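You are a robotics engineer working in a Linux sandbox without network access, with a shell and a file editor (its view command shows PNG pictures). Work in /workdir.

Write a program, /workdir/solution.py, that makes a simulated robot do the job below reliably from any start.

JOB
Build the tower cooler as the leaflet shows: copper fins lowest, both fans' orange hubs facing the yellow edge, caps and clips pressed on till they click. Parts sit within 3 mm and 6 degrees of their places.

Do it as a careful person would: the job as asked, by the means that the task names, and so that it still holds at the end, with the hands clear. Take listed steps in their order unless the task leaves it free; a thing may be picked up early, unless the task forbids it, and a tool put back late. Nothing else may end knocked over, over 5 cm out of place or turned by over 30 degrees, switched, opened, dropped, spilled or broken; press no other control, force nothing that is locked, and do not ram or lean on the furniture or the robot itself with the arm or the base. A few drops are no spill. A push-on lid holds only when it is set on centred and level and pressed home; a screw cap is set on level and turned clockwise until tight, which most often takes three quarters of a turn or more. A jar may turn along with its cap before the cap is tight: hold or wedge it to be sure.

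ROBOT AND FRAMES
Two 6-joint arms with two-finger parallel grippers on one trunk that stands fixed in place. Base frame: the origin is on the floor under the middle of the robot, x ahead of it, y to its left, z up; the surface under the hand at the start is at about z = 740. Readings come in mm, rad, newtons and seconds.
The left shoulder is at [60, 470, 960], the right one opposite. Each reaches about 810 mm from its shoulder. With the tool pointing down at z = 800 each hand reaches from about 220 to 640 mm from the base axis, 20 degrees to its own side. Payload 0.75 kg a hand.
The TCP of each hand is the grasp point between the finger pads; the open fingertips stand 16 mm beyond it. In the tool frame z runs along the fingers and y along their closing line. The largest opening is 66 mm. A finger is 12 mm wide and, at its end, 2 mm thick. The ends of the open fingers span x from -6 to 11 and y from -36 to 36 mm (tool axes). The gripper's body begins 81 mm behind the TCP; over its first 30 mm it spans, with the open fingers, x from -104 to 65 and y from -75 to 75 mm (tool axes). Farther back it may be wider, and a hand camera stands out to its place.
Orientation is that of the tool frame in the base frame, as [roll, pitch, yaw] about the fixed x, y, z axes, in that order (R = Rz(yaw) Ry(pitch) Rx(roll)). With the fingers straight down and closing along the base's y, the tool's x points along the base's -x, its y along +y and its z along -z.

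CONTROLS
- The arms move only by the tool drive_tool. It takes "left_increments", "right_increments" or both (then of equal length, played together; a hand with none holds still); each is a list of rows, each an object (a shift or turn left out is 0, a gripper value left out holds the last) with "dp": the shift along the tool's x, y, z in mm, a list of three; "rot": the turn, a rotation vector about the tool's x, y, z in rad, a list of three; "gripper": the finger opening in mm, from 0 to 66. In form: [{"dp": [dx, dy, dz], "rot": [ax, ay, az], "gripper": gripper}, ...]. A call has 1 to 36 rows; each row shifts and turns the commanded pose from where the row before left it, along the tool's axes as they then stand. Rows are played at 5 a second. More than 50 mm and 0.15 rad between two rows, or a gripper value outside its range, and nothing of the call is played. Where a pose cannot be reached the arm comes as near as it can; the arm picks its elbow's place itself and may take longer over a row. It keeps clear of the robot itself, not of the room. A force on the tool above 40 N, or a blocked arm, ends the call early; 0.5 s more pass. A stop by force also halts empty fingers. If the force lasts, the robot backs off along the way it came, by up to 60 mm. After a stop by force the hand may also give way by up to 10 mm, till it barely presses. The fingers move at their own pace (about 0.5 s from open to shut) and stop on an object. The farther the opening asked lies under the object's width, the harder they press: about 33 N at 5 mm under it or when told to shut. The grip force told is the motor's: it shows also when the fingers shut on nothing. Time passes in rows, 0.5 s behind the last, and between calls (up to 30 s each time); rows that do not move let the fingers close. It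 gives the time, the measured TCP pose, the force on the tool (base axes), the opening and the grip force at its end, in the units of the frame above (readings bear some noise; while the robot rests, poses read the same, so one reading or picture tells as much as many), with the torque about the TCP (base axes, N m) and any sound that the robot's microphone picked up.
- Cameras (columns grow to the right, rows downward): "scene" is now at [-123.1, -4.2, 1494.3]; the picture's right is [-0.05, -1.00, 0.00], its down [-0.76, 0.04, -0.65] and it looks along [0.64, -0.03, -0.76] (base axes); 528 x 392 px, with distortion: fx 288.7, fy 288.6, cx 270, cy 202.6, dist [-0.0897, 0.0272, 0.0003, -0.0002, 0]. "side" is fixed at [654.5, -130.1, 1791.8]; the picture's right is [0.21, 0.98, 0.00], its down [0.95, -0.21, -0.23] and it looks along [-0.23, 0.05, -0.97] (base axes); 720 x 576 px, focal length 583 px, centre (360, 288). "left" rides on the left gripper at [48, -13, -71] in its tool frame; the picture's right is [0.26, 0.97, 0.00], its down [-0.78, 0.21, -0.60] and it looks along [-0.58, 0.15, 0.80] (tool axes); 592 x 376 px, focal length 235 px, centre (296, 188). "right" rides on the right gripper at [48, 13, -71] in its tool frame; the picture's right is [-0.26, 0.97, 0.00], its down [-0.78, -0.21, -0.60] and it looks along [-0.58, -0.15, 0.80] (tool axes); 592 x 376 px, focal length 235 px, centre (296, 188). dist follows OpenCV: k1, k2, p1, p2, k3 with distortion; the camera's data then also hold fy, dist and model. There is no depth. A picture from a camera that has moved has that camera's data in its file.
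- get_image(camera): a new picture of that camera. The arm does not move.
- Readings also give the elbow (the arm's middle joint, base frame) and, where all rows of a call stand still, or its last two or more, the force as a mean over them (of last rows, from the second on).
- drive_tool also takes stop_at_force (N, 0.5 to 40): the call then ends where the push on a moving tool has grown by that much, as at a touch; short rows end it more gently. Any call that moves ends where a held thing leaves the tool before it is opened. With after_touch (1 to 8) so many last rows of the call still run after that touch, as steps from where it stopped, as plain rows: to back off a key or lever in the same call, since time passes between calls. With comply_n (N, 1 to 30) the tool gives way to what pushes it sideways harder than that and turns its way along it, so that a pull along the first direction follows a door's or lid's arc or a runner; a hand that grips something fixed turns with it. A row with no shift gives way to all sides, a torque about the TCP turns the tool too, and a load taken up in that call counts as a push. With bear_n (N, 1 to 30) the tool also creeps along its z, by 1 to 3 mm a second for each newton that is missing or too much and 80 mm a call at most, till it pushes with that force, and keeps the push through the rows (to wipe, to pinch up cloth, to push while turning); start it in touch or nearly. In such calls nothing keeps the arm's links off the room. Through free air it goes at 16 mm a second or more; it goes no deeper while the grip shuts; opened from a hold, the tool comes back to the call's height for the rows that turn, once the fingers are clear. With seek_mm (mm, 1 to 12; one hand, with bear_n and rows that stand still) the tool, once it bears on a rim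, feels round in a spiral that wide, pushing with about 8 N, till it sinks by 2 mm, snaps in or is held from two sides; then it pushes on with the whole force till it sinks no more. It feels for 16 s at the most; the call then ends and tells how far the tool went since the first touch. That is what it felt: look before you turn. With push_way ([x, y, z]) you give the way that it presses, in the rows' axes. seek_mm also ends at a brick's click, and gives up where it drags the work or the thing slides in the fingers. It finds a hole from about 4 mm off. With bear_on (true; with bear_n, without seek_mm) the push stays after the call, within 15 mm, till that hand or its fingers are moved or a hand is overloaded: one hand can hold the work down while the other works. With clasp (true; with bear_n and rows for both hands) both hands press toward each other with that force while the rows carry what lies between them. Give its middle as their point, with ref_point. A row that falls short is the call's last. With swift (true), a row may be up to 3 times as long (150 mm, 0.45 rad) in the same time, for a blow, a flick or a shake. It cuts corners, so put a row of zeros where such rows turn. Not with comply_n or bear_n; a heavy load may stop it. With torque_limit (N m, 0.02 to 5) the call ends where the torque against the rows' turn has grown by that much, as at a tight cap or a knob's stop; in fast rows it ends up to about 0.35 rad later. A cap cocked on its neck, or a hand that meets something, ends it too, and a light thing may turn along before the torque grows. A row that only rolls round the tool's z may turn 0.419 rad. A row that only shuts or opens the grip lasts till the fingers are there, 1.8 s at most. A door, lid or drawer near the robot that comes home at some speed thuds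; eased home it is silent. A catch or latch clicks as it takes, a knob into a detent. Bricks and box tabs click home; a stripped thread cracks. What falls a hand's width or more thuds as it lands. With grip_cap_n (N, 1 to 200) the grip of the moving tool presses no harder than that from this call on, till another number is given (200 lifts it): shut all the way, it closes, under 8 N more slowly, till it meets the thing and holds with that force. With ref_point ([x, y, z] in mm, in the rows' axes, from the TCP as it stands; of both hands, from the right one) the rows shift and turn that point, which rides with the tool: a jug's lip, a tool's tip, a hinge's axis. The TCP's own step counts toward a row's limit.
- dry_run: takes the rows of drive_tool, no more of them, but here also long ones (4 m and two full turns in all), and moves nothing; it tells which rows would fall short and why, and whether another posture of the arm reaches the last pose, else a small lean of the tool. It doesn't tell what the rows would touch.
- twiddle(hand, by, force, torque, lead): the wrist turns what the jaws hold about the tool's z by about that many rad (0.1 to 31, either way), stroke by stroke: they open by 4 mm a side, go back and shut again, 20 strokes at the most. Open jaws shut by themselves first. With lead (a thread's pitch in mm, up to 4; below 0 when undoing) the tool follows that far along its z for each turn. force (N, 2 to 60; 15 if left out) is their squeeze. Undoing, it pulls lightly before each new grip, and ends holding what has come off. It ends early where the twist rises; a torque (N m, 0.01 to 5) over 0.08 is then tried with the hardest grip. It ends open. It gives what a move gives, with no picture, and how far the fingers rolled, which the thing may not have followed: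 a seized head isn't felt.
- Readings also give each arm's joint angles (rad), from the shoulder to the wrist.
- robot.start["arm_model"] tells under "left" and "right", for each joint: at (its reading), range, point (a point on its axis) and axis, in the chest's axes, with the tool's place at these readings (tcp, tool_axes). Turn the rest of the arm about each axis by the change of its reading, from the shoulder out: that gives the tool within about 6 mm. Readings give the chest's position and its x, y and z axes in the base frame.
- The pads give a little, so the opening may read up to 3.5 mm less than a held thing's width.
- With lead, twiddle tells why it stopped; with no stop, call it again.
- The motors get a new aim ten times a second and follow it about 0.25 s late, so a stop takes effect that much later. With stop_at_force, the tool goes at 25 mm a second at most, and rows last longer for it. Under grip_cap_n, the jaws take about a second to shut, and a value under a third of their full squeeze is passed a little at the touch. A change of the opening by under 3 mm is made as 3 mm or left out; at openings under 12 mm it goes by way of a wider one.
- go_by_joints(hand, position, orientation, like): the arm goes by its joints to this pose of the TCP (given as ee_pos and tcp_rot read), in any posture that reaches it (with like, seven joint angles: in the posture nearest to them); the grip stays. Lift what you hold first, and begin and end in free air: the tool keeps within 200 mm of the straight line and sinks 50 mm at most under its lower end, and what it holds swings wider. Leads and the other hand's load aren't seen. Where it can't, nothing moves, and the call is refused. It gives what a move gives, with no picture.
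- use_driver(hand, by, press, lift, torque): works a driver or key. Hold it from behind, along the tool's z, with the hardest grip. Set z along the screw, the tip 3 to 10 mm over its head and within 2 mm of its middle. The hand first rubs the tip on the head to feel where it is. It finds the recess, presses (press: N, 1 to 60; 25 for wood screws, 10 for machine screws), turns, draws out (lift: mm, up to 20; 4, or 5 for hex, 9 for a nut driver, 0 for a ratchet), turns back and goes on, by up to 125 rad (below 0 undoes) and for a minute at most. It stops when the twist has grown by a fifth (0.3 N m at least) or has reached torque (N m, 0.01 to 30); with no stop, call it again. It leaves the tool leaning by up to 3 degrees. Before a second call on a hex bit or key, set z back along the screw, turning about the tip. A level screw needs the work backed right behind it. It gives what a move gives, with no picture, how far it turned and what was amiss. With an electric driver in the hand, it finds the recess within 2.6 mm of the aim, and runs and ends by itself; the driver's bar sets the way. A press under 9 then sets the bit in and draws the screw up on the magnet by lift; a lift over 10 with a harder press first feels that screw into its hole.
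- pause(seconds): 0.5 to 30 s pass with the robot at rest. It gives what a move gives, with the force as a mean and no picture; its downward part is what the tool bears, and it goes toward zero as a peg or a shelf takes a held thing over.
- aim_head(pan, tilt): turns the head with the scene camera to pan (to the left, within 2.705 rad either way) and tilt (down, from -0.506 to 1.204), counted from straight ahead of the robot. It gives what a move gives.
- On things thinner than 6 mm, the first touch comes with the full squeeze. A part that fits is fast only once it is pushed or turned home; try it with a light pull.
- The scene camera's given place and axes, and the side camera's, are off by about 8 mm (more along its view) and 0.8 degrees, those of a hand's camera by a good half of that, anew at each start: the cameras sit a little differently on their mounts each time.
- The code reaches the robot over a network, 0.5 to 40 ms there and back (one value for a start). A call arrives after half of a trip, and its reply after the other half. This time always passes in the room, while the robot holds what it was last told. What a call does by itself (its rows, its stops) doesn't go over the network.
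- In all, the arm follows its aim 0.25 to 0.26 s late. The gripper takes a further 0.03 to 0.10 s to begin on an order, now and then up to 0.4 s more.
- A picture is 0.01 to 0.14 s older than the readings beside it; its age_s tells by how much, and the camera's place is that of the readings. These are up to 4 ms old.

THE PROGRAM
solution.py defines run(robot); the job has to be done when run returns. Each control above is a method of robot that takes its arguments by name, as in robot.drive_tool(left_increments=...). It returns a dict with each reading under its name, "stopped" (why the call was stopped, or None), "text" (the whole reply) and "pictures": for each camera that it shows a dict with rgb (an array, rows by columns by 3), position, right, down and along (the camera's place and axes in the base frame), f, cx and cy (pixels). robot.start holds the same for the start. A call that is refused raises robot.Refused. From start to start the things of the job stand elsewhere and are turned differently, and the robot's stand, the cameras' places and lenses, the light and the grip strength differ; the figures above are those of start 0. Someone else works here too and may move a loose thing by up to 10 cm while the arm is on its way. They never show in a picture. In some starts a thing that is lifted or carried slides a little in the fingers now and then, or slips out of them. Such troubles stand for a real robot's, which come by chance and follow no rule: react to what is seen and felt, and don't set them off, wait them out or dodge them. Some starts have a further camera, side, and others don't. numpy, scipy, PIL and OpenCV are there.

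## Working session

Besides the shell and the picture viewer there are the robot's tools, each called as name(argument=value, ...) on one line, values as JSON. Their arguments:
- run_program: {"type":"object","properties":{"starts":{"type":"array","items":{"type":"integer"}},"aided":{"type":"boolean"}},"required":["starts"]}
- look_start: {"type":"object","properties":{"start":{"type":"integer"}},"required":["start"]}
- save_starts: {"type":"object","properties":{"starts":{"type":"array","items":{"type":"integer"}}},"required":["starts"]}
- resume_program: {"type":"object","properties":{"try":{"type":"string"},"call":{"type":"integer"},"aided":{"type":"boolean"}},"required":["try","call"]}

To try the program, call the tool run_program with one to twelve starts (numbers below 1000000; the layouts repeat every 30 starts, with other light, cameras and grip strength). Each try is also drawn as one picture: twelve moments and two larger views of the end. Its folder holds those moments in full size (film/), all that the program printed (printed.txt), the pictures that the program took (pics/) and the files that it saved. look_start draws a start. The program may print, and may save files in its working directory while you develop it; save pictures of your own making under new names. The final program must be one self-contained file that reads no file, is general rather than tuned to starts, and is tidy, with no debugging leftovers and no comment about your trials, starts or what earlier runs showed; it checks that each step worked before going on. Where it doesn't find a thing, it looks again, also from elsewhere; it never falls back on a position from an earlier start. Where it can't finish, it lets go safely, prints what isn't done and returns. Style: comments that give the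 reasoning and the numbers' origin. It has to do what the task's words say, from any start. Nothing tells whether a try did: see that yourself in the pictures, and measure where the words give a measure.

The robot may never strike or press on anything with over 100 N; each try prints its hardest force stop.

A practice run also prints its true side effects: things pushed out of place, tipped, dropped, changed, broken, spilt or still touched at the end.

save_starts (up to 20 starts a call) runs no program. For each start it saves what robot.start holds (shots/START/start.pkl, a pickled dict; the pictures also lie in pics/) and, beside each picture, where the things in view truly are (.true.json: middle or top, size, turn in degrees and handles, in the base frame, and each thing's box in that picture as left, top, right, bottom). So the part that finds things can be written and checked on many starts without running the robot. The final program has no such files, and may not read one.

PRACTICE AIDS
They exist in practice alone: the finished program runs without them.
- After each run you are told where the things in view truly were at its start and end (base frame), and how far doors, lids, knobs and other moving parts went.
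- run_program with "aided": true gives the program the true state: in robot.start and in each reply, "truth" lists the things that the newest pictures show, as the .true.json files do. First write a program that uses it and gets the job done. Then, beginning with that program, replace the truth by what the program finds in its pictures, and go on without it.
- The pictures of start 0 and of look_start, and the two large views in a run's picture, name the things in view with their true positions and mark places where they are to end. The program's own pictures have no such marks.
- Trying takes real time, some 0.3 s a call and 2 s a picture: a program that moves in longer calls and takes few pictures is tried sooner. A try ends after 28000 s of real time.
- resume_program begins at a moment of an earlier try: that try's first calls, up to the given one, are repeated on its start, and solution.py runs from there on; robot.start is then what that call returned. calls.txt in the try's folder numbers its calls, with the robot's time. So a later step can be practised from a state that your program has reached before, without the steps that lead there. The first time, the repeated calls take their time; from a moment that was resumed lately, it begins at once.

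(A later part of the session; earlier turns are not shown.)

```bash
cd /workdir && cat src/i_plan.py
```

```text
# ======================================================================================
# Planning: which hand takes a part, and how.  An upright tool is best.  Swinging the tips
# outward (pitch) gains up to 150 mm of reach; a grip askew turns the part as the fingers shut.
# ======================================================================================
WIDEST = 66.0
TIP_HALF_WIDTH = 5.0
GENTLE = (0, 8, 15, 22, -10, -20)                       # degrees of pitch for putting a part on
ANY_PITCH = GENTLE + (29, 35, 40, 45, 50, 55, -30, -40)
STEEP = (45, 40, -40)                                   # the most that keeps the hand's body off the mat
Way = collections.namedtuple("Way", "cost part arm grip goal blockers")


class Hold:
    """A place to pinch a part: a frame with the fingertips at its origin, the closing line along
    y and the hand along z.  Only a `true` hold is good enough for putting the part on."""

    def __init__(self, frame, width, cost=0.0, skews=(0,), true=False, spare=14.0, beyond=0.0, circular=False):
        self.frame, self.width, self.cost, self.skews, self.true = frame, width, cost, skews, true
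        self.spare = spare          # how much wider the fingers open
        self.beyond = beyond        # how far pitched tips pass the place
        self.circular = circular    # whether every skew is as good as none


OVER_BAR = Hold(shift(z=17.5) @ turn(z=90 * DEG), 10, true=True)      # a clip from above


def holds(part):
    askew, lying = (0, 12, -12, 24, -24, 34, -34), turn(y=-90 * DEG)
    if part.kind == "core":     # low down, or a pull would tip it: the copper block, a tab, a pair of rods or one rod
        found = [Hold(shift(x, 0, z), 39, abs(x) / 3, spare=16) for x, z in ((0, 23), (12, 22), (-12, 22), (22, 21), (-22, 21), (30, 21), (-30, 21))]
        found += [Hold(shift(x, 0, 17.5), 23.6, 20, spare=16) for x in (-53, 53)]
        found += [Hold(shift(0, y, 36) @ turn(z=90 * DEG), 40, 20, spare=10, beyond=5) for y in (-12, 12)]
        return found + [Hold(shift(x, y, 34) @ turn(z=np.arctan2(y, x) + a * DEG), 6, 25, spare=9, beyond=5)
                        for x, y in PIPES + POSTS for a in (-70, -50, -25, 0, 25, 50, 70)]
    if part.kind == "fan":
        return [Hold(shift(x, 0, 72), 25, abs(x), askew + (46, -46), x == 0, 20) for x in (0, 15, -15, 28, -28)]
    if part.kind == "cap":
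        return [{0: Hold(shift(z=4), 12, 0, range(-90, 90, 15), True, circular=True),
                 90: Hold(shift(4.8, 0, 6) @ lying, 12, beyond=1.5),
                 180: Hold(shift(z=8.3) @ turn(y=np.pi), 12, 0, range(0, 360, 20), circular=True)}[tilt_of(part.pose)]]
    if part.kind == "clip":
        if tilt_of(part.pose) == 0:
            return [OVER_BAR]
        across = lying @ turn(z=90 * DEG)       # the bar beside the socket, the bar with the socket, or the socket
        return ([Hold(shift(3, y, 19.35) @ across, 9.3, 5 + abs(abs(y) - 33), askew + (46, -46), True) for y in (-33, 33, -27, 27, -39, 39)]
                + [Hold(shift(3, 0, 12) @ across, 24, 0, askew[:3]), Hold(shift(3, 0, 6) @ lying, 12, 25, askew[:5]),
                   Hold(shift(2, 0, 2) @ lying, 12, 35, askew[:5])])
    floor = POCKET_FLOOR if part.kind == "cradle" else 0.0
    found = [Hold(shift(x, 0, floor + 2), 44.1, abs(x), askew, abs(x) < 20) for x in (0, 12, -12, 27, -27)]
    if part.kind == "cradle":   # or one of its walls
        found += [Hold(shift(0, y, floor + 3), 3, 45, askew + (46, -46)) for y in (-49.5, 49.5)]
        found += [Hold(shift(x, y, floor + 3) @ turn(z=90 * DEG), 3.6, 55, askew[:3]) for x in (-42.3, 42.3) for y in (-35, 35)]
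    return found


class Grip:
    """A hold with a turn of the hand.  `tool` is the hand's pose in the part's frame as the
    fingers shut, and `held` the part's pose in the tool frame afterwards."""

    def __init__(self, hold, flip, pitch=0.0, skew=0.0):
        self.hold, self.pitch, self.skew = hold, pitch, 0.0 if hold.circular else skew
        frame = hold.frame @ shift(hold.beyond * np.sign(pitch) * np.cos(flip), 0, TIP_HALF_WIDTH * abs(np.sin(pitch)))
        self.tool = frame @ pointing_down(flip + skew, pitch) @ shift(*-TIP)
        self.held = inv(frame @ pointing_down(flip, pitch) @ shift(*-TIP))
        self.opening = min(WIDEST, hold.width / np.cos(self.skew) + 2 * TIP_HALF_WIDTH * abs(np.tan(self.skew)) + hold.spare)


def grips(part, pitches, true):
    """(cost, grip), cheapest first."""
    options = [(hold.cost + abs(pitch) * (1 + (pitch < 0) / 4) + 1.5 * abs(skew) * (not hold.circular), hold, flip, pitch, skew)
               for hold in holds(part) if hold.true or not true
               for skew in hold.skews if hold.circular or not true or abs(skew) <= 12
               for flip in (0, np.pi) for pitch in pitches]
    options.sort(key=lambda option: option[0])
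    return ((cost, Grip(hold, flip, pitch * DEG, skew * DEG)) for cost, hold, flip, pitch, skew in options)


def posture_cost(arm, T):
    """A stretched arm or a wrist near its stops leaves little room for corrections."""
    q = arm.joints_for(T)
    return max(0.0, arm.stretch(T) - REACH + 25) / 3 + 2 * abs(q[5]) + 10 * max(0.0, abs(q[5]) - 2.3) + 3 * abs(q[3])


def can_work(arm, T, rise):
    """Whether the hand gets to a pose and straight up from it."""
    return arm.reaches(T, 6) and arm.reaches(shift(z=rise) @ T, 4) and abs(arm.joints_for(T)[5] - arm.joints_for(shift(z=rise) @ T)[5]) < 1


def on_mat(kind, tilt):
    """How a part rests on the mat, upright or with this tilt."""
    if kind == "cap":
        return cap_at((0, 0, TABLE + 6), tilt)
    return shift(z=TABLE + 7.7) @ turn(y=96 * DEG) if kind == "clip" and tilt else shift(z=TABLE)


def ground_points(kind, pose):
    """Points about 12 mm apart under a part that lies square to the axes."""
    corners = corners_of(kind, pose)
    return lattice(*(np.linspace(a, b, int((b - a) / 12) + 2) for a, b in zip(corners.min(0)[:2], corners.max(0)[:2])), 0)


def pushed(pose, centre, point, stroke, spread):
    """Where a part ends if a point of it is pushed along.  The friction under it is taken to act
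    on a ring round its centre, whose radius squared is `spread`."""
    move = np.eye(4)
    for _ in range(8):
        pivot = carry(move, centre)
        lever = np.cross(UP, carry(move, point) - pivot)
        spin = lever @ stroke / 8 / (spread + lever @ lever)
        move = shift(*pivot + stroke / 8 - spin * lever) @ turn(z=spin) @ shift(*-pivot) @ move
    return move @ pose


def lies_on(upper, lower):
    """Whether lifting one part would disturb another.  Between two that only touch, a small
    or a higher one counts as the upper."""
    def rank(part):
        return part.kind in ("cap", "clip"), middle(part)[2]

    if "core" in (upper.kind, lower.kind) or norm(upper.pose[:3, 3] - lower.pose[:3, 3]) > 130 or rank(upper) <= rank(lower):
        return False
    points = carry(upper.pose, SHAPES[upper.kind].edges[:, :3])
    return any(SHAPES[lower.kind].depth(carry(inv(lower.pose), points - rise * UP)).max() > 0 for rise in (4, 10, 20))


class Planner(Bench):
    def in_the_way(self, T, opening, but=None, margin=2.0, under=()):
        """The parts that the hand would touch on coming down to pose T; None if it would touch the
        bench, or if its body would come low over things that are not known."""
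        points, body = carry(T, hand_points(opening)), carry(T, HAND_BODY)
        unknown = ~self.mat[cells(body[body[:, 2] < TABLE + 26])]
        if points[:, 2].min() < TABLE - 1.5 or body[:, 2].min() < TABLE + 9 or unknown.sum() > 0.1 * len(unknown):
            return None
        touched = []
        for part in self.standing(but):
            near = points[(norm(points[:, :2] - part.pose[:2, 3], axis=1) < 95) & (points[:, 2] < CRUISE)]
            near = np.vstack([near + rise * UP for rise in (0, 5, 12)])
            if len(near) and self.shape_of(part).depth(carry(inv(part.pose), near)).max() > (1.0 if part in under else -margin):
                touched.append(part)
        return touched

    def lying_on(self, part):
        return [p for p in self.loose if p is not part and lies_on(p, part)]

    def picks(self, arm, part, pitches=ANY_PITCH, true=False, limit=14):
        """The arm's cheapest ways to take a part: (cost, grip, parts to clear away first)."""
        found, shape = [], self.shape_of(part)
        if norm(part.pose[:2, 3] - arm.shoulder[:2]) > REACH + HAND:
            return found
        under = [p for p in self.loose if p is not part and lies_on(part, p)] + [self.core] * int(part.pose[2, 3] > TABLE + 20)
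        for cost, grip in grips(part, pitches, true):
            T = part.pose @ grip.tool
            if (not can_work(arm, T, 25) or shape.depth(carry(grip.tool, hand_points(grip.opening))).max() > -1.0
                    or (part is self.core and not clears_rods(grip.tool, grip.opening))):
                continue
            blockers = self.in_the_way(T, grip.opening, part, under=under)
            if blockers is not None and not set(blockers) & {self.core, *under}:
                failures = sum(norm(offset(tool, grip.tool) * (1, 1, 1, 20, 20, 20)) < 8 for tool in part.failed)
                found.append((cost + posture_cost(arm, T) + 80 * len(blockers) + 25 * failures, grip, blockers))
                if sum(not blockers for _, _, blockers in found) >= limit:
                    break
        return sorted(found, key=lambda pick: pick[0])

    def best_goal(self, arm, held, width, goals, rise, part=None, bound=np.inf):
        """Of the goals (cost, pose), cheapest first, the best for a part held this way: (cost, pose)."""
        best, tool = (bound, None), inv(held)
        for cost, goal in goals:
            T = goal @ tool
            if cost >= best[0]:
                break
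            if T[2, 2] < -0.55 and can_work(arm, T, rise) and cost + posture_cost(arm, T) < best[0]:
                if self.in_the_way(T, width + 6, part, 0.3) == []:
                    best = cost + posture_cost(arm, T), goal
        return best

    def plan(self, part, goals, rise, pitches=ANY_PITCH, true=False):
        """The cheapest way to bring a part to one of the goals, or None."""
        best, way = np.inf, None
        for arm in self.arms:
            for cost, grip, blockers in self.picks(arm, part, pitches, true, 40 if true else 14):
                more, goal = self.best_goal(arm, grip.held, grip.hold.width, goals, rise, part, best - cost)
                if goal is not None:
                    best, way = cost + more, Way(cost + more, part, arm, grip, goal, blockers)
        return way

    def best_push(self, arm, part):
        """The push that does most to bring a grip within reach, or None.  The fingertips' lower corner goes
        beside the part, or into one of its holes.  In place of a grip, this way has the hand's two poses."""
        def stretch(pose):
            return min(arm.stretch(pose @ tool) for tool in tools)

        tools = [Grip(hold, flip, 45 * DEG).tool for hold in holds(part) for flip in (0, np.pi)]
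        frame = shift(*middle(part)[:2], TABLE + 2) @ turn(z=heading(part.pose, 1))
        half = np.abs(carry(inv(frame), corners_of(part.kind, part.pose))).max(0) * (1, 1, 0)
        inward, room = unit((arm.shoulder - frame[:3, 3]) * (1, 1, 0)), self.room([part])
        contacts = [(carry(frame, (normal + along * np.cross(UP, normal)) * half), -frame[:3, :3] @ normal, back)
                    for normal in np.array([(1, 0, 0), (0, 1, 0), (-1, 0, 0), (0, -1, 0)]) for along in (-0.8, 0, 0.8) for back in (9, 15)]
        if part.kind not in ("fan", "clip", "cap"):
            deck = CRADLE_DECK if part.kind == "cradle" else PLATE
            contacts += [(carry(part.pose, (x, y, deck - 3.5)), inward, 0) for x, y in PIPES + POSTS]
        best = Way(stretch(part.pose) - 4, *[None] * 5)
        for (point, way, back), stroke, pitch in itertools.product(contacts, (50, 30, 15), np.array((0, 29, 35, 40, 44, 48)) * DEG):
            pose = pushed(part.pose, frame[:3, 3], point, stroke * way, half @ half / 3.5)
            if stretch(pose) < best.cost and room[cells(corners_of(part.kind, pose))].min() > 3 and (back or pitch):
                T = pointing_down(np.arctan2(-inward[1], -inward[0]), pitch) @ shift(*-TIP - (TIP_HALF_WIDTH, 0, 0))
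                start, end = shift(*point - back * way) @ T, shift(*point + stroke * way) @ T
                if can_work(arm, start, 25) and arm.reaches(end, 3):
                    near = self.in_the_way(start, 0, None if back else part), self.in_the_way(end, 0, part)
                    if None not in near and not {part, self.core} & {*near[0], *near[1]}:
                        way_there = Way(stretch(pose) + 5 * len(near[0] + near[1]), part, arm, (start, end), pose, near[0] + near[1])
                        best = min(best, way_there, key=lambda option: option.cost)
        return best if best.part and corners_of(part.kind, part.pose)[:, 2].min() < TABLE + 4 else None

    # ---- room on the mat
    def room(self, but=(), reserved=NOWHERE):
        """For each cell, the distance to the nearest thing, if the parts in `but` were gone."""
        bare = self.mat.copy()
        for part in but:
            bare |= footprint(part.kind, part.pose, 12 if part.kind in ("fan", "core") else 8)
        for part in self.standing():
            if part not in but:
                bare &= ~footprint(part.kind, part.pose, 12 if part.kind in ("fan", "core") else 0)
        return CELL * cv2.distanceTransform((bare & ~reserved).astype(np.uint8), cv2.DIST_L2, 5)

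    def spots(self, part, rest, reserved=NOWHERE):
        """All (cost, pose) at which a part can rest on bare mat; it is better with room around it, and near by."""
        outline, room, found = ground_points(part.kind, rest), self.room(reserved=reserved), []
        places = lattice(np.arange(270, 620, 10), np.arange(-450, 300, 10), 0)
        for yaw in np.arange(0, 360, 20) * DEG:
            spare, pose = room[cells(places[:, None] + carry(turn(z=yaw), outline))].min(1), turn(z=yaw) @ rest
            costs = 2 * np.maximum(22 - spare, 0) + norm(places[:, :2] - part.pose[:2, 3], axis=1) / 50
            found += [(cost, shift(*place) @ pose) for cost, place in zip(costs[spare >= 8], places[spare >= 8])]
        return found

    def handy_spots(self, part, rest, reserved=NOWHERE, arm=None):
        """The best of those spots that an upright hand (the right one, if none is named) reaches easily."""
        shoulder = (arm or self.arms[1]).shoulder[:2]
        spots = [(cost + max(norm(pose[:2, 3] - shoulder) - 500, 0) / 3, pose) for cost, pose in self.spots(part, rest, reserved)]
        return sorted(spots, key=lambda spot: spot[0])[:900]

    def relay_spots(self, part, finals):
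        """The best spots at which one of these (cost, arm, grip) can take a part."""
        spots = self.spots(part, on_mat(part.kind, tilt_of(part.pose)))
        poses = np.array([pose for _, pose in spots]).reshape(-1, 4, 4)
        first = self.nearest_arm(part.pose[:3, 3])
        base = np.maximum(norm(poses[:, :2, 3] - first.shoulder[:2], axis=1) - 540, 0) / 3 + [cost for cost, _ in spots]
        options, goals = [], {}
        for cost, arm, grip in finals:
            stretch = norm((poses @ grip.tool @ (0, 0, -HAND, 1))[:, :3] - arm.shoulder, axis=1)
            options += [(cost + base[k] + max(stretch[k] - REACH + 40, 0) / 2, k, arm, grip) for k in np.flatnonzero(stretch < REACH - 15)]
        for cost, k, arm, grip in sorted(options, key=lambda option: option[0])[:3000]:
            T = poses[k] @ grip.tool
            if len(goals) < 300 and k not in goals and arm.reaches(T, 20) and self.in_the_way(T, grip.opening, part, 5) == []:
                goals[k] = cost + posture_cost(arm, T), poses[k]
        return sorted(goals.values(), key=lambda goal: goal[0])
```

```bash
cd /workdir && cat src/j_skills.py
```

```text
# ======================================================================================
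# Handling: taking a part, setting it down, and getting it into a hand that can put it on.
# ======================================================================================
class Handler(Planner):
    def regard_load(self, arm):
        """Measure how the part sits in the fingers.  They centre it and square it up along their closing
        line, but it may have slid between them or swung about that line; that is believed only on good evidence."""
        kind, picture, tool = arm.load.kind, self.look(arm), arm.pose
        R, lever = arm.grasp[:3, :3], arm.grasp[:3, 3] - TIP
        at_tips = np.block([[R, np.cross(np.eye(3), lever) @ R], [np.zeros((3, 3)), R]])
        slip = offset(shift(*TIP), arm.grasp @ inv(arm.held) @ shift(*TIP)) * (1, 0, 1, 0, 1, 0)

        def fitted(more, spread, reaches):
            start = tool @ shift(*TIP) @ step(slip + more) @ shift(*-TIP) @ arm.held
            return picture.fit(SHAPES[kind], start, at_tips.T @ np.diag(np.array(spread) ** -2.0) @ at_tips, reaches)

        fit = fitted(0, (1.5, 0.4, 0.7, 0.01, 0.015, 0.02), (4, 2.5, 1.5))
        print("   load", kind, round(fit.share, 2), round(fit.seen), offset(arm.grasp, inv(tool) @ fit.pose) * (1, 1, 1, 57, 57, 57))
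        least = fit.share + 0.1
        for x, z, swing in lattice((0, -5, 5), (0, 4, -4), (0, -7, 7, -15, 15, -26, 26)):
            if least > 0.97:
                break
            other = fitted((x, 0, z, 0, swing * DEG, 0), (3, 0.4, 1.5, 0.01, 0.06, 0.02), (7, 4, 2.5, 1.5))
            merit = other.share - (abs(x) + abs(z)) / 200 - abs(swing) / 400
            if merit > least and other.seen > 0.6 * fit.seen:
                fit, least = other, merit
                print("   LOAD", kind, round(fit.share, 2), round(fit.seen), offset(arm.grasp, inv(tool) @ fit.pose) * (1, 1, 1, 57, 57, 57))
        if fit.share < 0.4:
            raise Trouble("the %s sits oddly in the fingers" % kind)
        arm.grasp, arm.picture = inv(tool) @ fit.pose, picture
        return picture

    def reach_for(self, arm, part, grip, above=20):
        """Look, come nearer and look again, go down and shut the fingers.  Returns the part's pose in the tool frame."""
        planned, place = part.pose, middle(part)
        self.other(arm).park()
        arm.travel(arm.drawn_in(shift(z=above - 20) @ part.pose @ grip.tool @ shift(15, 0, -70)), grip=grip.opening)
        if not self.measure(self.look(arm), part, 14, (-8, 0, 8)):
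            raise self.lose(part)
        if part.kind == "cap":      # from this far, its place is sure but not how it lies
            part.pose = shift(*middle(part) - place) @ planned
        arm.move(arm.drawn_in(shift(z=above) @ part.pose @ grip.tool))
        if not self.measure(self.look(arm), part, 5):
            raise self.lose(part)
        if part.kind == "cap" and part.pose[:3, 2] @ planned[:3, 2] < 0.97:
            raise Trouble("the cap lies otherwise than it seemed")
        T = part.pose @ grip.tool
        part.failed.append(grip.tool)
        for height in (above - 8, 4):
            arm.move(arm.drawn_in(shift(z=height) @ T), pace=10)
        arm.move(T, pace=10, free=False)
        if (arm.pose - T)[2, 3] > 1.5:
            arm.move(shift(z=-1) @ T, pace=10, free=False)
        if (arm.pose - T)[2, 3] > 3.5:
            raise Trouble("the fingers met something beside the %s" % part.kind)
        miss = offset(T, arm.pose)
        arm.set_grip(0)
        print("   pick", part.kind, arm.side, "pitch %.0f skew %.0f" % (grip.pitch / DEG, grip.skew / DEG), "miss", miss[:3], "width", arm.opening, grip.hold.width, arm.reply[arm.side + "_grasp_force"])
        # The pads give, so the opening reads up to 3.5 mm less than the width.
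        if not max(grip.hold.width - 4, 0.8) < arm.opening < grip.hold.width + 2:
            if part.kind == "cap" and arm.opening < 1:      # it stands lower than it seemed
                part.pose = shift(z=TABLE + 6 - middle(part)[2]) @ part.pose
            arm.set_grip(grip.opening)
            raise Trouble("the fingers missed the %s" % part.kind)
        part.failed.pop()
        return shift(-miss[0], 0, -miss[2]) @ grip.held

    def pick(self, arm, part, grip):
        arm.grasp = self.reach_for(arm, part, grip)
        arm.load, arm.hold, arm.held = part, grip.hold, grip.held
        self.take_away(part)
        arm.move(arm.drawn_in(shift(z=25) @ arm.pose), pace=8)
        self.regard_load(arm)

    def let_go(self, arm, spare):
        arm.load = None
        arm.set_grip(min(WIDEST, arm.hold.width + spare))

    def put(self, arm, goal):
        """Set the load down on the mat and see that it lies there."""
        part = arm.load
        self.other(arm).park()
        arm.travel(shift(z=22) @ goal @ inv(arm.grasp))
        self.regard_load(arm)
        T = goal @ inv(arm.grasp)
        arm.move(shift(z=6) @ T, pace=10)
        arm.move(shift(z=-2) @ T, pace=5, free=False)
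        miss = (arm.pose @ arm.grasp - goal)[:3, 3]
        print("   put miss", miss)
        if miss[2] > 4:
            self.mat &= ~footprint(part.kind, goal, 12)
            raise Trouble("something lies where the %s was to go" % part.kind)
        part.pose, part.height, part.flat, part.failed = shift(*miss[:2]) @ goal, TABLE, part.kind not in ("cap", "clip"), []
        if part.kind == "cap":
            part.pose = cap_at((*middle(part)[:2], TABLE + 6), tilt_of(goal), heading(goal, 1) - np.pi / 2)
        self.loose.append(part)
        self.let_go(arm, 12)
        arm.move(shift(z=22) @ T, pace=12)
        if not self.measure(self.look(arm), part, 8, (-6, 0, 6)):
            raise self.lose(part)

    def clear(self, way, reserved=NOWHERE, depth=0):
        """Set aside one of the things that hinder this way; whether there was any."""
        hindrances = self.lying_on(way.part) + way.blockers
        if hindrances:
            self.set_aside(hindrances[0], reserved | footprint(way.part.kind, way.part.pose, 30), depth + 1)
        return bool(hindrances)

    def move_part(self, part, find_goals, pitches=ANY_PITCH, reserved=NOWHERE, depth=0):
        """Take a part to the best of the places that find_goals() lists; whether there was a way."""
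        for _ in range(5 if depth < 4 else 0):
            way = self.plan(part, find_goals(), 25, pitches)
            if way is None:
                break
            if not self.clear(way, reserved, depth):
                self.pick(way.arm, part, way.grip)
                self.put(way.arm, way.goal)
                return True
        return False

    def set_aside(self, part, reserved, depth=0):
        """Move a part to a free place outside the reserved cells."""
        rest = on_mat(part.kind, tilt_of(part.pose))
        if not any(self.move_part(part, lambda: self.handy_spots(part, rest, reserved, arm), ANY_PITCH, reserved, depth) for arm in self.arms[::-1]):
            raise Trouble("no way to set the %s aside" % part.kind)

    def relay(self, part, finals):
        """Set a part down where one of these (cost, arm, grip) can take it."""
        finals = sorted((final for final in finals if final[0] < np.inf), key=lambda final: final[0])
        finals = [final for arm in self.arms for final in [f for f in finals if f[1] is arm][:10]]
        if not finals or not (self.move_part(part, lambda: self.relay_spots(part, finals)) or self.nudge(part)):
            raise Trouble("no way to bring the %s within reach" % part.kind)

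    def nudge(self, part):
        """Push a part at the edge of reach with the shut fingertips, so that it comes nearer or turns
        to where it can be gripped; whether there was a way."""
        arm = self.nearest_arm(middle(part))
        way = self.best_push(arm, part)
        if way is None or self.clear(way):
            return way is not None
        (start, end), pose = way.grip, way.goal
        print("   nudge", part.kind, offset(part.pose, pose) * (1, 1, 1, 57, 57, 57))
        self.other(arm).park()
        arm.travel(shift(z=25) @ start, grip=0)
        for height in (12, 5, 1):
            arm.move(shift(z=height) @ start, pace=10)
        arm.move(shift(z=1) @ end, pace=6, free=False)
        arm.move(arm.drawn_in(shift(z=25) @ end), pace=10)
        self.take_away(part)
        part.pose = pose
        self.loose.append(part)
        if not self.measure(self.view(arm, middle(part), 230) or self.look(arm), part, 25, range(-30, 31, 6)):
            raise self.lose(part)
        return True

    def turn_cap(self, cap):
        """Give a cap a quarter turn toward upright: take it with the hand leaning one way, and set it
        down with the hand leaning the other way.  It rocks the last 10 degrees by itself."""
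        rest = shift(z=1) @ on_mat("cap", tilt_of(cap.pose) - 80)
        if not self.move_part(cap, lambda: self.handy_spots(cap, rest), STEEP):
            self.relay(cap, [(cost, self.arms[1], grip) for cost, grip in grips(cap, STEEP[:1], False)])

    def fetch(self, kind, goals, rise):
        """Take a part of this kind in a grip with which it can go to one of the goals: (arm, goal)."""
        for _ in range(10):
            parts = sorted((part for part in self.loose if part.kind == kind), key=lambda part: norm(part.pose[:3, 3] - self.core.pose[:3, 3]))
            upright = [part for part in parts if tilt_of(part.pose) == 0]
            ways = [way for way in (self.plan(part, goals, rise, GENTLE, True) for part in upright) if way]
            if ways:
                way = min(ways, key=lambda way: way.cost + 80 * len(self.lying_on(way.part)))
                if not self.clear(way):
                    self.pick(way.arm, way.part, way.grip)
                    return way.arm, way.goal
            elif upright:
                self.relay(upright[0], [(cost + self.best_goal(arm, grip.held, grip.hold.width, goals, rise)[0], arm, grip)
                                        for cost, grip in grips(upright[0], GENTLE, True) if not grip.skew for arm in self.arms])
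            elif kind == "cap":
                self.turn_cap(parts[0])
            else:
                taken = self.fetch_lying_clip(parts, goals, rise)
                if taken:
                    return taken
        raise Trouble("no way to take the %s" % kind)

    # ---- turning a clip upright between the two hands
    def fetch_lying_clip(self, clips, goals, rise):
        """Returns (arm, goal), or None after a step that only prepares the way."""
        def last_leg(taker):
            options = [(abs(pitch) + self.best_goal(taker, grip.held, OVER_BAR.width, goals, rise)[0], grip)
                       for pitch in GENTLE for grip in (Grip(OVER_BAR, flip, pitch * DEG) for flip in (0, np.pi))]
            return sorted((option for option in options if option[0] < np.inf), key=lambda option: option[0])[:3]

        onward = {giver: last_leg(self.other(giver)) for giver in self.arms}
        givers = [giver for giver in self.arms if onward[giver]]
        ways = [Way(cost + onward[giver][0][0] + 80 * len(self.lying_on(clip)), clip, giver, grip, None, blockers)
                for giver in givers for clip in clips for cost, grip, blockers in self.picks(giver, clip, GENTLE, True)]
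        for way in sorted(ways, key=lambda way: way.cost)[:8]:
            _, pose, grip = self.meeting(way.arm, way.grip.held, onward[way.arm])
            if pose is not None:
                if self.clear(way):
                    return None
                self.pick(way.arm, way.part, way.grip)
                self.hand_over(way.arm, pose, grip)
                taker = self.other(way.arm)
                return taker, self.best_goal(taker, grip.held, OVER_BAR.width, goals, rise)[1]
        return self.relay(clips[0], [(cost + onward[giver][0][0], giver, grip) for giver in givers
                                     for cost, grip in grips(clips[0], GENTLE[:1], True) if not grip.skew])

    def meeting(self, giver, held, options):
        """Where the other hand can take the clip over with one of these (cost, grip): (cost, the clip's pose, grip)."""
        taker, best = self.other(giver), (np.inf, None, None)
        giving = carry(inv(held), hand_points(22))
        for cost, grip in options:
            if cKDTree(giving).query(carry(grip.tool, hand_points(grip.opening)))[0].min() < 9:
                continue
            # The giver's fingers should not stand between the taker's camera and the socket.
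            cost += 10 * (carry(grip.held @ inv(held), TIP)[0] > 0)
            for yaw, roll, _ in lattice(np.arange(0, 360, 20), (35, 45, 55), 0):
                axes = turn(z=yaw * DEG) @ turn(y=roll * DEG)
                # Each hand keeps to its own side.
                if (axes @ (inv(held) - grip.tool))[1, 2] * np.sign(giver.shoulder[1]) < -1.1:
                    for place in lattice((330, 380, 430), (-80, 0, 80), TABLE + 210):
                        pose = shift(*place) @ axes
                        T, U = pose @ inv(held), pose @ grip.tool
                        if giver.reaches(T, 25) and taker.reaches(U, 25):
                            total = cost + posture_cost(giver, T) + posture_cost(taker, U) + abs(roll - 45) / 5 + abs(place[1]) / 40
                            best = min(best, (total, pose, grip), key=lambda item: item[0])
        return best

    def hand_over(self, giver, pose, grip):
        """One hand holds the clip out, turned by half a right angle, and the other takes it from
        the side that is to be its top."""
        taker, clip = self.other(giver), giver.load
        print("   meeting", giver.side, pose[:3, 3], heading(pose) / DEG, lean(pose) / DEG)
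        giver.travel(pose @ inv(giver.grasp))
        self.regard_load(giver)
        pose = giver.pose @ giver.grasp
        taker.travel(pose @ grip.tool @ shift(z=-70), grip=grip.opening)
        for back in (35, 12):
            taker.move(pose @ grip.tool @ shift(z=-back), pace=15)
            fit = taker.look().fit(SHAPES["clip"], pose, (3, 3, 3, 0.03, 0.03, 0.03), (10, 6, 4, 2.5, 1.5), [(finger_shape(giver.opening), giver.pose)])
            print("   sees", round(fit.share, 2), round(fit.seen), offset(pose, fit.pose) * (1, 1, 1, 57, 57, 57))
            if fit.share > 0.45:
                pose = fit.pose
        T = pose @ grip.tool
        for back in (7, 3, 0):
            taker.move(T @ shift(z=-back), pace=8)
        miss = offset(T, taker.pose)
        taker.set_grip(0)
        print("   took", miss * (1, 1, 1, 57, 57, 57), taker.opening)
        if not -4 < taker.opening - grip.hold.width < 2:
            taker.set_grip(grip.opening)
            raise Trouble("the handover missed")
        taker.load, taker.hold, taker.held, taker.grasp = clip, grip.hold, grip.held, shift(-miss[0], 0, -miss[2]) @ grip.held
        self.let_go(giver, 12)
        giver.move(giver.pose @ shift(z=-60), pace=15)
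        giver.park()
        self.regard_load(taker)
```

```bash
cd /workdir && cat src/k_site.py src/l_fitting.py
```

```text
# ======================================================================================
# The building site.  The core weighs more than a hand can lift and often stands beyond an
# upright hand's reach, so it is slid.  That takes about 22 N, which these soft arms can give
# only straight toward or away from their shoulders: the way is a zigzag of such legs.
# ======================================================================================
CORE_WEIGHT, FRICTION = 30.0, 0.85      # N, and on the mat; both from pulls with and without a lift
RELAY = 25          # the cost of setting a part down on the way, in degrees of pitch
LEG = 12            # and that of one leg of sliding


def site_cost(arms, place, yaw):
    """What building at this place costs in pitched grips and in passing parts between the hands."""
    def pitches(arm):
        way = place[:2] - arm.shoulder[:2]
        along, across = np.abs(turn(z=-yaw)[:2, :2] @ unit(way)) + 1e-3
        excess = norm(way) - (REACH - 28)
        needed = np.maximum([excess / along, (excess + 35 * across) / along, excess + 21, (excess + 34 * along) / across], 0) / 3.4
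        return np.where(needed > max(GENTLE) - 4, 150, needed * (1, 1, 2, 2))      # plates, fans, caps, clips

    left, right = map(pitches, arms)
    # The packs lie on the left and the rest on the right, but a clip changes hands to be turned upright.
    return (6 * min(left[0], right[0] + RELAY) + np.minimum(right, left + RELAY)[:3] @ (2, 2, 4)
            + 2 * min(left[3], right[3] + RELAY) + max(320 - place[0], 0))


def easiest_lift(way, T):
    """Whatever part of a pull runs along the pads hangs on their friction, and so does a lift; but
    a lift lessens the pull.  Returns the best lift and the friction that is needed then."""
    drag = FRICTION ** 2 * (1 - (way @ T[:3, 1]) ** 2)
    return max(8.0, CORE_WEIGHT * drag / (1 + drag)), CORE_WEIGHT * np.sqrt(drag / (1 + drag))


class Hauler(Handler):
    def route(self):
        """The best legs (arm, place) for the core."""
        core, movable = self.core, [p for p in self.loose if p.kind not in ("copper", "aluminium")]
        outline = carry(turn(z=heading(core.pose)), ground_points("core", np.eye(4)))
        room = self.room(but=movable + [core])
        marks = sum(footprint(p.kind, p.pose, 24 if p.kind == "fan" else 16) * (1 << k) for k, p in enumerate(movable)) + np.zeros(GRID, int)
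        least = min(9, room[cells(core.pose[:3, 3] + outline)].min())

        @functools.lru_cache(None)
        def node(x, y):
            under = cells(np.array([x, y, 0]) + outline)
            return room[under].min() >= least, np.bitwise_or.reduce(marks[under]), site_cost(self.arms, np.array([x, y]), heading(core.pose))

        def key(place):
            return tuple((np.rint(place[:2] / 6) * 6).tolist())

        start = core.pose[:3, 3]
        front, cheapest, best = [(0, start, 0, [])], {}, (node(*key(start))[2] - 10, [])
        for _ in range(7):
            following = []
            for spent, place, touched, legs in front:
                for arm in self.arms:
                    way = (place - arm.shoulder) * (1, 1, 0)
                    if norm(way) > 725 or (legs and legs[-1][0] is arm):
                        continue
                    for distances in (np.arange(-10, -260, -10), np.arange(10, min(90, 690 - norm(way)), 10)):
                        swept = touched
                        for distance in distances:
                            there = place + unit(way) * distance
                            free, mark, cost = node(*key(there))
                            swept |= int(mark)
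                            if not free:
                                break
                            total = spent + LEG + abs(distance) / 20 + RELAY * (swept.bit_count() - touched.bit_count())
                            if total < cheapest.get((key(there), arm), np.inf) and total < best[0]:
                                cheapest[key(there), arm] = total
                                following.append((total, there, swept, legs + [(arm, there)]))
                                best = min(best, (total + cost, legs + [(arm, there)]), key=lambda item: item[0])
            front = [item for item in following if item[0] == cheapest[key(item[1]), item[3][-1][0]]]
        print("route %.0f -> %.0f" % (node(*key(start))[2], best[0]), [(a.side[0], p[:2].round()) for a, p in best[1]])
        return best[1]

    def swept(self, legs):
        """The grid cells that the core passes on these legs."""
        swept, places = NOWHERE, [self.core.pose[:3, 3]] + [place for _, place in legs]
        for a, b in zip(places, places[1:]):
            for place in np.linspace(a, b, int(norm(b - a) / 10) + 2):
                swept = swept | footprint("core", shift(*place - places[0]) @ self.core.pose, 12)
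        return swept

    def haul(self, arm, grip, place):
        """Slide the core to a place on the line through the arm's shoulder."""
        core = self.core
        self.reach_for(arm, core, grip, above=ROD_TOP - 15)
        self.mat |= footprint("core", core.pose, 12)
        T, lead = arm.pose, arm.aim - arm.q
        way = unit((core.pose[:3, 3] - arm.shoulder) * (1, 1, 0))
        distance = (place - core.pose[:3, 3]) @ way
        lift = easiest_lift(way, T)[0]
        force = 0.85 * FRICTION * (CORE_WEIGHT - lift) * np.sign(distance) * way + lift * UP
        try:
            arm.drive([arm.q + lead + arm.strain(arm.q, lift * UP)] * 2)
            asked = 0.0
            for _ in range(int(abs(distance) / 50) + 3):
                gone = (arm.pose - T)[:3, 3] @ way
                if abs(distance - gone) < 3 or abs(asked - gone) > 35 or arm.opening < 0.6 * grip.hold.width:
                    break
                marks = np.linspace(asked, asked + np.clip(distance - gone, -50, 50), 9)[1:]
                arm.drive([q + lead + arm.strain(q, force) for q in (arm.joints_for(shift(*way * mark) @ T) for mark in marks)])
                asked = marks[-1]
        except Trouble as trouble:
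            print(trouble)      # it got some of the way, and the next look tells how far
        arm.drive([arm.q + lead] * 2)       # slacken first, or the hand would spring off
        slid = (arm.pose - T)[:3, 3] * (1, 1, 0)
        print("   hauled", round(distance), slid.round(), "lift %.0f" % lift, "width", arm.opening)
        arm.set_grip(grip.opening)
        arm.move(arm.drawn_in(shift(z=ROD_TOP) @ arm.pose), pace=15)
        # If it slipped in the fingers, it has come only part of the way.
        core.pose, picture = shift(*slid) @ core.pose, self.look(arm)
        if not self.measure(picture, core, 15, (-12, -6, 0, 6, 12), least=0.65):
            core.pose = shift(*-slid / 2) @ core.pose
            if not self.measure(picture, core, 15 + norm(slid) / 2, range(-30, 31, 6), least=0.6):
                raise self.lose(core)

    def site_core(self):
        """Clear the way and slide the core, leg by leg, until no further leg would pay."""
        legs = []
        for _ in range(40):
            legs = legs or self.route()
            if not legs:
                break
            (arm, place), swept = legs[0], self.swept(legs)
            blockers = [p for p in self.loose if p.kind not in ("copper", "aluminium") and (footprint(p.kind, p.pose) & swept).any()]
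            slide = place - self.core.pose[:3, 3]
            options = []
            for cost, grip, near in self.picks(arm, self.core, limit=40):
                T = self.core.pose @ grip.tool
                passed = [self.in_the_way(shift(*slide * share) @ T, grip.opening, self.core, 6) for share in (0.3, 0.6, 1)]
                # A pull that misses the middle of the core turns it.
                askew = abs(np.cross(unit(slide), self.core.pose[:3, :3] @ grip.hold.frame[:3, 3])[2])
                if can_work(arm, shift(*slide) @ T, 25) and None not in passed:
                    near = set(near).union(*passed) - set(blockers)
                    options.append((cost + askew + 0.06 * easiest_lift(unit(slide), T)[1] ** 2 + 80 * len(near), grip, list(near)))
            if not options:
                print("no grip on the core")
                break
            _, grip, near = min(options, key=lambda option: option[0])
            if blockers + near:
                self.set_aside((blockers + near)[0], swept)
            else:
                self.haul(arm, grip, place)
                legs = legs[1:] if norm((self.core.pose[:3, 3] - place)[:2]) < 12 else []
        self.sited = True


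# ======================================================================================
# Fitting a part to the tower.  The rods' pointed tips catch a hole from 1.5 mm off, and the
# pockets' sloping rims a fan from 2 mm off.  The arm gives by about 1 mm for each newton,
# so aiming some millimetres past a rim is a gentle way to feel whether the load got by it.
# ======================================================================================
NUDGES = [(0, 0), (0, 0), (1.3, 0), (-1.3, 0), (0, 1.3), (0, -1.3)]     # a fresh look first, then a little aside


class Fitter(Hauler):
    def vantage(self, arm, T, point):
        """The pose near T from which the camera, looking past the load, best fixes this point of the tower."""
        picture, best = copy.copy(arm.picture), (np.inf, T)
        lever = np.c_[np.eye(3), np.cross(np.eye(3), point)][:2]
        for aside in lattice((0, 25, 60, 100), (-75, -50, -25, 0, 25, 50, 75), (0, 30)):
            pose = shift(*aside[0] * unit(T[:3, 0] * (1, 1, 0)) + aside[1] * T[:3, 1] + aside[2] * UP) @ T
            if not arm.reaches(pose, 3):
                continue
            picture.camera = pose @ arm.mount
            e = picture.edges_of(self.tower, self.core.pose, [(SHAPES[arm.load.kind], pose @ arm.grasp)])
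            if len(e) > 40:
                J = picture.linearise(e, self.core.pose)[2]
                variance = inv(J.T @ (J * e[:, 13:]) / 9 + np.diag(np.array([10, 10, 1.5, 0.004, 0.004, 0.1]) ** -2.0))
                doubt = np.trace(lever @ variance @ lever.T) + (0.004 * norm(aside)) ** 2
                if doubt < best[0]:
                    best = doubt, pose
        print("   vantage %.2f" % np.sqrt(best[0]), offset(T, best[1])[:3])
        return best[1]

    def seated(self, arm, seat):
        """The hand's pose with its load on this seat."""
        return self.core.pose @ seat @ inv(arm.grasp)

    def height_over(self, arm, T):
        return (arm.pose @ arm.grasp - T @ arm.grasp)[2, 3]

    def take_aim(self, arm, seat, entry):
        """Look at the load and the tower from over the place where they first meet, `entry` above the seat."""
        self.other(arm).park()
        arm.travel(self.vantage(arm, shift(z=entry + 18) @ self.seated(arm, seat), seat[:3, 3] + entry * UP))
        picture = self.regard_load(arm)
        if not self.measure(picture, self.core, 10, (-4, 0, 4), [(SHAPES[arm.load.kind], arm.pose @ arm.grasp)], least=0.45):
            raise self.lose(self.core)

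    def hover(self, arm, T, entry):
        """Come down to just over `entry`.  Ever smaller steps keep the joints' friction on one side,
        so that each step can correct the last."""
        for height in (16, 11, 8, 6, 4.5, 3, 2):
            arm.move(shift(z=entry + height) @ T, pace=15)
            miss = (arm.pose @ arm.grasp - T @ arm.grasp)[:3, 3]
            if height <= 6 and norm(miss[:2]) < 0.5:
                break
        print("   hover h", height, "miss", miss - entry * UP)

    def sinks(self, arm, T, height, slack):
        """Lower the load to this height over pose T; whether it gets within `slack` of it."""
        arm.move(shift(z=height) @ T, pace=5 if self.height_over(arm, T) - height < 25 else 10, free=False)
        print("   sinks to %.1f: %.1f" % (height, self.height_over(arm, T)), (offset(T, arm.pose) * (1, 1, 0, 57, 57, 57))[[0, 1, 3, 4, 5]], arm.clicked)
        return self.height_over(arm, T) < height + slack

    def thread(self, arm, seat):
        """Slide a plate down the six rods."""
        entry = ROD_TOP - seat[2, 3]
        for nudge in NUDGES:
            self.take_aim(arm, seat, entry)
            T = self.seated(arm, seat @ shift(*nudge))
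            self.hover(arm, T, entry)
            if self.sinks(arm, T, entry - 9, 4.5) and (self.sinks(arm, T, -3, 6.5) or self.sinks(arm, T, -10, 13.5)):
                return
            arm.move(shift(z=entry + 18) @ T, pace=10)
        raise Trouble("the %s does not go onto the rods" % arm.load.kind)

    def stir(self, arm, T, force, radius):
        """Bear down from the present height over pose T and circle, which lets a load slide off a slope or a ledge."""
        T, k = shift(z=(arm.pose - T)[2, 3]) @ T, np.arange(13)
        places = radius * np.minimum(1, (12 - k) / 4)[:, None] * np.c_[np.cos(k * np.pi / 4), np.sin(k * np.pi / 4)]
        arm.follow([arm.joints_for(shift(*place) @ T) for place in places], free=False, press=force)

    def works_down(self, arm, T, force, radius, height):
        """Stir for as long as the load keeps sinking; whether it gets down to this height over pose T."""
        stalls = 0
        while stalls < 2:
            before = self.height_over(arm, T)
            self.stir(arm, T, force, radius + stalls)
            print("   stir %.1f -> %.1f" % (before, self.height_over(arm, T)), (arm.pose - T)[:2, 3], arm.reply[arm.side + "_force"], arm.clicked)
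            if self.height_over(arm, T) < height:
                return True
            stalls += before - self.height_over(arm, T) < 1
        return False

    def creep(self, arm, T, height):
        """Lower the load toward this height over pose T, in steps so small that a contact does not
        push the hand aside; how far above it the load stays."""
        before, now = np.inf, self.height_over(arm, T)
        while now > height + 1 and before - now > 0.8:
            arm.move(shift(z=max(now - 4, height - 1)) @ T, pace=5, free=False)
            before, now = now, self.height_over(arm, T)
        print("   hop %.1f" % now, (inv(self.core.pose) @ arm.pose @ arm.grasp)[:2, 3], arm.reply[arm.side + "_force"])
        return now - height

    def slot(self, arm, seat):
        """Lower a fan into its pocket.  It keeps clear of the packs, whose edges would catch it, steps
        inward to miss the pocket's rim, and then outward to miss the deck's edge."""
        def place(outward):
            return self.seated(arm, shift(along, (outward + aside) * np.sign(seat[1, 3])) @ seat)

        entry, rim = STACK_TOP - seat[2, 3], POCKET_DEPTH
        for tries in ([(0, 0), (0, 1.2), (1.5, 0), (-1.5, 0)], [(0, 0), (0, -1.2), (3, 0), (-3, 0)]):
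            along = aside = 0
            self.take_aim(arm, seat, entry)
            self.hover(arm, place(3.5), entry)
            for along, aside in tries if self.sinks(arm, place(3.5), entry - 10, 5) else ():
                self.hover(arm, place(2.5), rim)
                arm.move(shift(z=rim - 0.5) @ place(0.5), pace=5, free=False)
                if self.creep(arm, place(0.3), rim - 4) < 1.8:
                    arm.move(shift(z=rim - 4) @ place(1.8), free=False)
                    if self.creep(arm, place(1.8), 0) < 3 or self.works_down(arm, place(1.8), 4, 1.5, 3):
                        # A fan that rests on a corner swings in the fingers and only seems to sink.
                        self.regard_load(arm)
                        if lean(arm.pose @ arm.grasp) < 4 * DEG:
                            return
            arm.move(shift(z=entry + 18) @ place(3.5), pace=12)
        raise Trouble("the fan does not go into its pocket")

    def push(self, arm, T, forces):
        """Push straight down over pose T with each force in turn, until there is a click."""
        for force in forces:
            if arm.clicked or abs(arm.reply[arm.side + "_force"][2]) > 33:      # the robot stops itself at 40 N
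                break
            q = arm.joints_for(shift(z=(arm.pose - T)[2, 3]) @ T)
            lead = arm.strain(q, -force * UP)
            arm.drive([q - sag(q) + lead + np.clip(lead / 0.01, -1, 1) * PLAY] * 2)
            print("   push", force, (arm.pose - T)[:3, 3], arm.reply[arm.side + "_force"], arm.opening, arm.clicked)
        arm.drive([arm.q - sag(arm.q)] * 2)

    def snap_on(self, arm, seat):
        """Put a cap or a clip on its rod, and push as hard as the pads' friction allows."""
        entry = ROD_TOP - seat[2, 3]
        first = entry + 5 * (arm.load.kind == "clip")       # its legs meet the fans before that
        arm.clicked = False
        for nudge in NUDGES:
            self.take_aim(arm, seat, first)
            T = self.seated(arm, seat) @ shift(*nudge)
            self.hover(arm, T, first)
            self.sinks(arm, T, entry - 3, 0)
            # A cap that is pushed while it sits on the rod's point cocks; a clip is kept square by its legs.
            if self.works_down(arm, T, 3, 1.5, 3.5) or arm.clicked or arm.load.kind == "clip":
                self.push(arm, T, (6, 9, 12, 14))
                if arm.clicked or self.height_over(arm, T) < 4:
                    return
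            arm.move(shift(z=first + 18) @ T, pace=10)
        raise Trouble("the %s does not go onto its rod" % arm.load.kind)

    def press_home(self, arm, kind, seat):
        """Press on the top with the shut fingertips.  Their lower corner goes on the middle, or the part would cock."""
        pose, T = self.core.pose @ seat, self.seated(arm, seat)
        corner = min(carry(T, [TIP + (x, 0, 0.057 * x) for x in (-4.5, 4.5)]), key=lambda point: point[2])
        T = shift(*np.r_[pose[:2, 3], corners_of(kind, pose)[:, 2].max()] - corner) @ T
        self.other(arm).park()
        arm.travel(shift(z=22) @ T, grip=0)
        self.hover(arm, T, 3)
        arm.move(T, pace=4, free=False)
        self.push(arm, T, (6, 10, 14, 18, 22, 26, 30))
        arm.move(shift(z=22) @ T)

    def tug(self, arm, seat):
        """Grip the part on its rod and pull lightly; whether it is fast.  If not, push it on afresh."""
        T = self.core.pose @ seat @ inv(arm.held)
        arm.move(shift(z=25) @ T, grip=arm.hold.width + 9)
        self.hover(arm, T, 0)
        arm.move(shift(z=0.5) @ T, free=False)
        arm.set_grip(0)
        T = arm.pose
        arm.move(shift(z=5.5) @ T, pace=3, free=False)
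        rise = (arm.pose - T)[2, 3]
        print("   tug", rise, arm.opening, arm.reply[arm.side + "_force"])
        if rise > 2.5:
            self.works_down(arm, T, 3, 1, 2)
        self.push(arm, T, (6, 9, 12, 14))
        arm.set_grip(arm.hold.width + 9)
        arm.move(shift(z=25) @ T)
        return rise < 2

    def views_of_seat(self, arm, kind, seat):
        """Pictures of a seat: from where the hand has let go, and then from the sides.  Only its face shows how a fan stands."""
        pose = self.core.pose @ seat
        arm.travel(arm.drawn_in(shift(z=ROD_TOP - seat[2, 3] + 20) @ self.seated(arm, seat)), floor=TABLE + ROD_TOP + 18)
        if kind != "fan":
            yield self.look(arm)
        inward = heading(self.core.pose, 1) + np.pi * (seat[1, 3] > 0)
        for aside in (0, 0.7, -0.7):
            looker = min(self.arms, key=lambda arm: abs(wrap(inward + aside - np.arctan2(*(pose[:2, 3] - arm.shoulder[:2])[::-1]))))
            yield self.view(looker, corners_of(kind, pose).mean(0), 190, inward + aside)

    def over_seat(self, arm, kind, seat):
        """Look for a part on its seat, above it, or (a fan) with one end on the pocket's wall; its pose, or None."""
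        places = [shift(z=rise) for rise in np.arange(0, POCKET_DEPTH + 4 if kind == "fan" else ROD_TOP - seat[2, 3] + 4, 5)]
        if kind == "fan":
            places += [shift(end * x, 0, 7) @ turn(y=-end * swing * DEG) for end in (-1, 1) for x, swing in ((3, 6), (5, 11), (12, 11), (22, 13))]
        for picture in filter(None, self.views_of_seat(arm, kind, seat)):
            self.measure(picture, self.core, 8, (0,), [(SHAPES[kind], self.core.pose @ seat)])
            home = self.core.pose @ seat
            fits = [picture.fit(SHAPES[kind], home @ place, (2, 1.5, 2.5, 0.03, 0.03, 0.02), screens=[(self.tower, self.core.pose)]) for place in places]
            fit = max(fits, key=lambda fit: fit.share + 0.1 * (fit is fits[0]))
            print("   over_seat", kind, round(fit.share, 2), round(fit.seen), fits.index(fit), offset(home, fit.pose) * (1, 1, 1, 57, 57, 57))
            if fit.share > 0.55 and (fit.pose - home)[2, 3] > -5:       # lower down it would be the layer below
                return fit.pose
        return None
```

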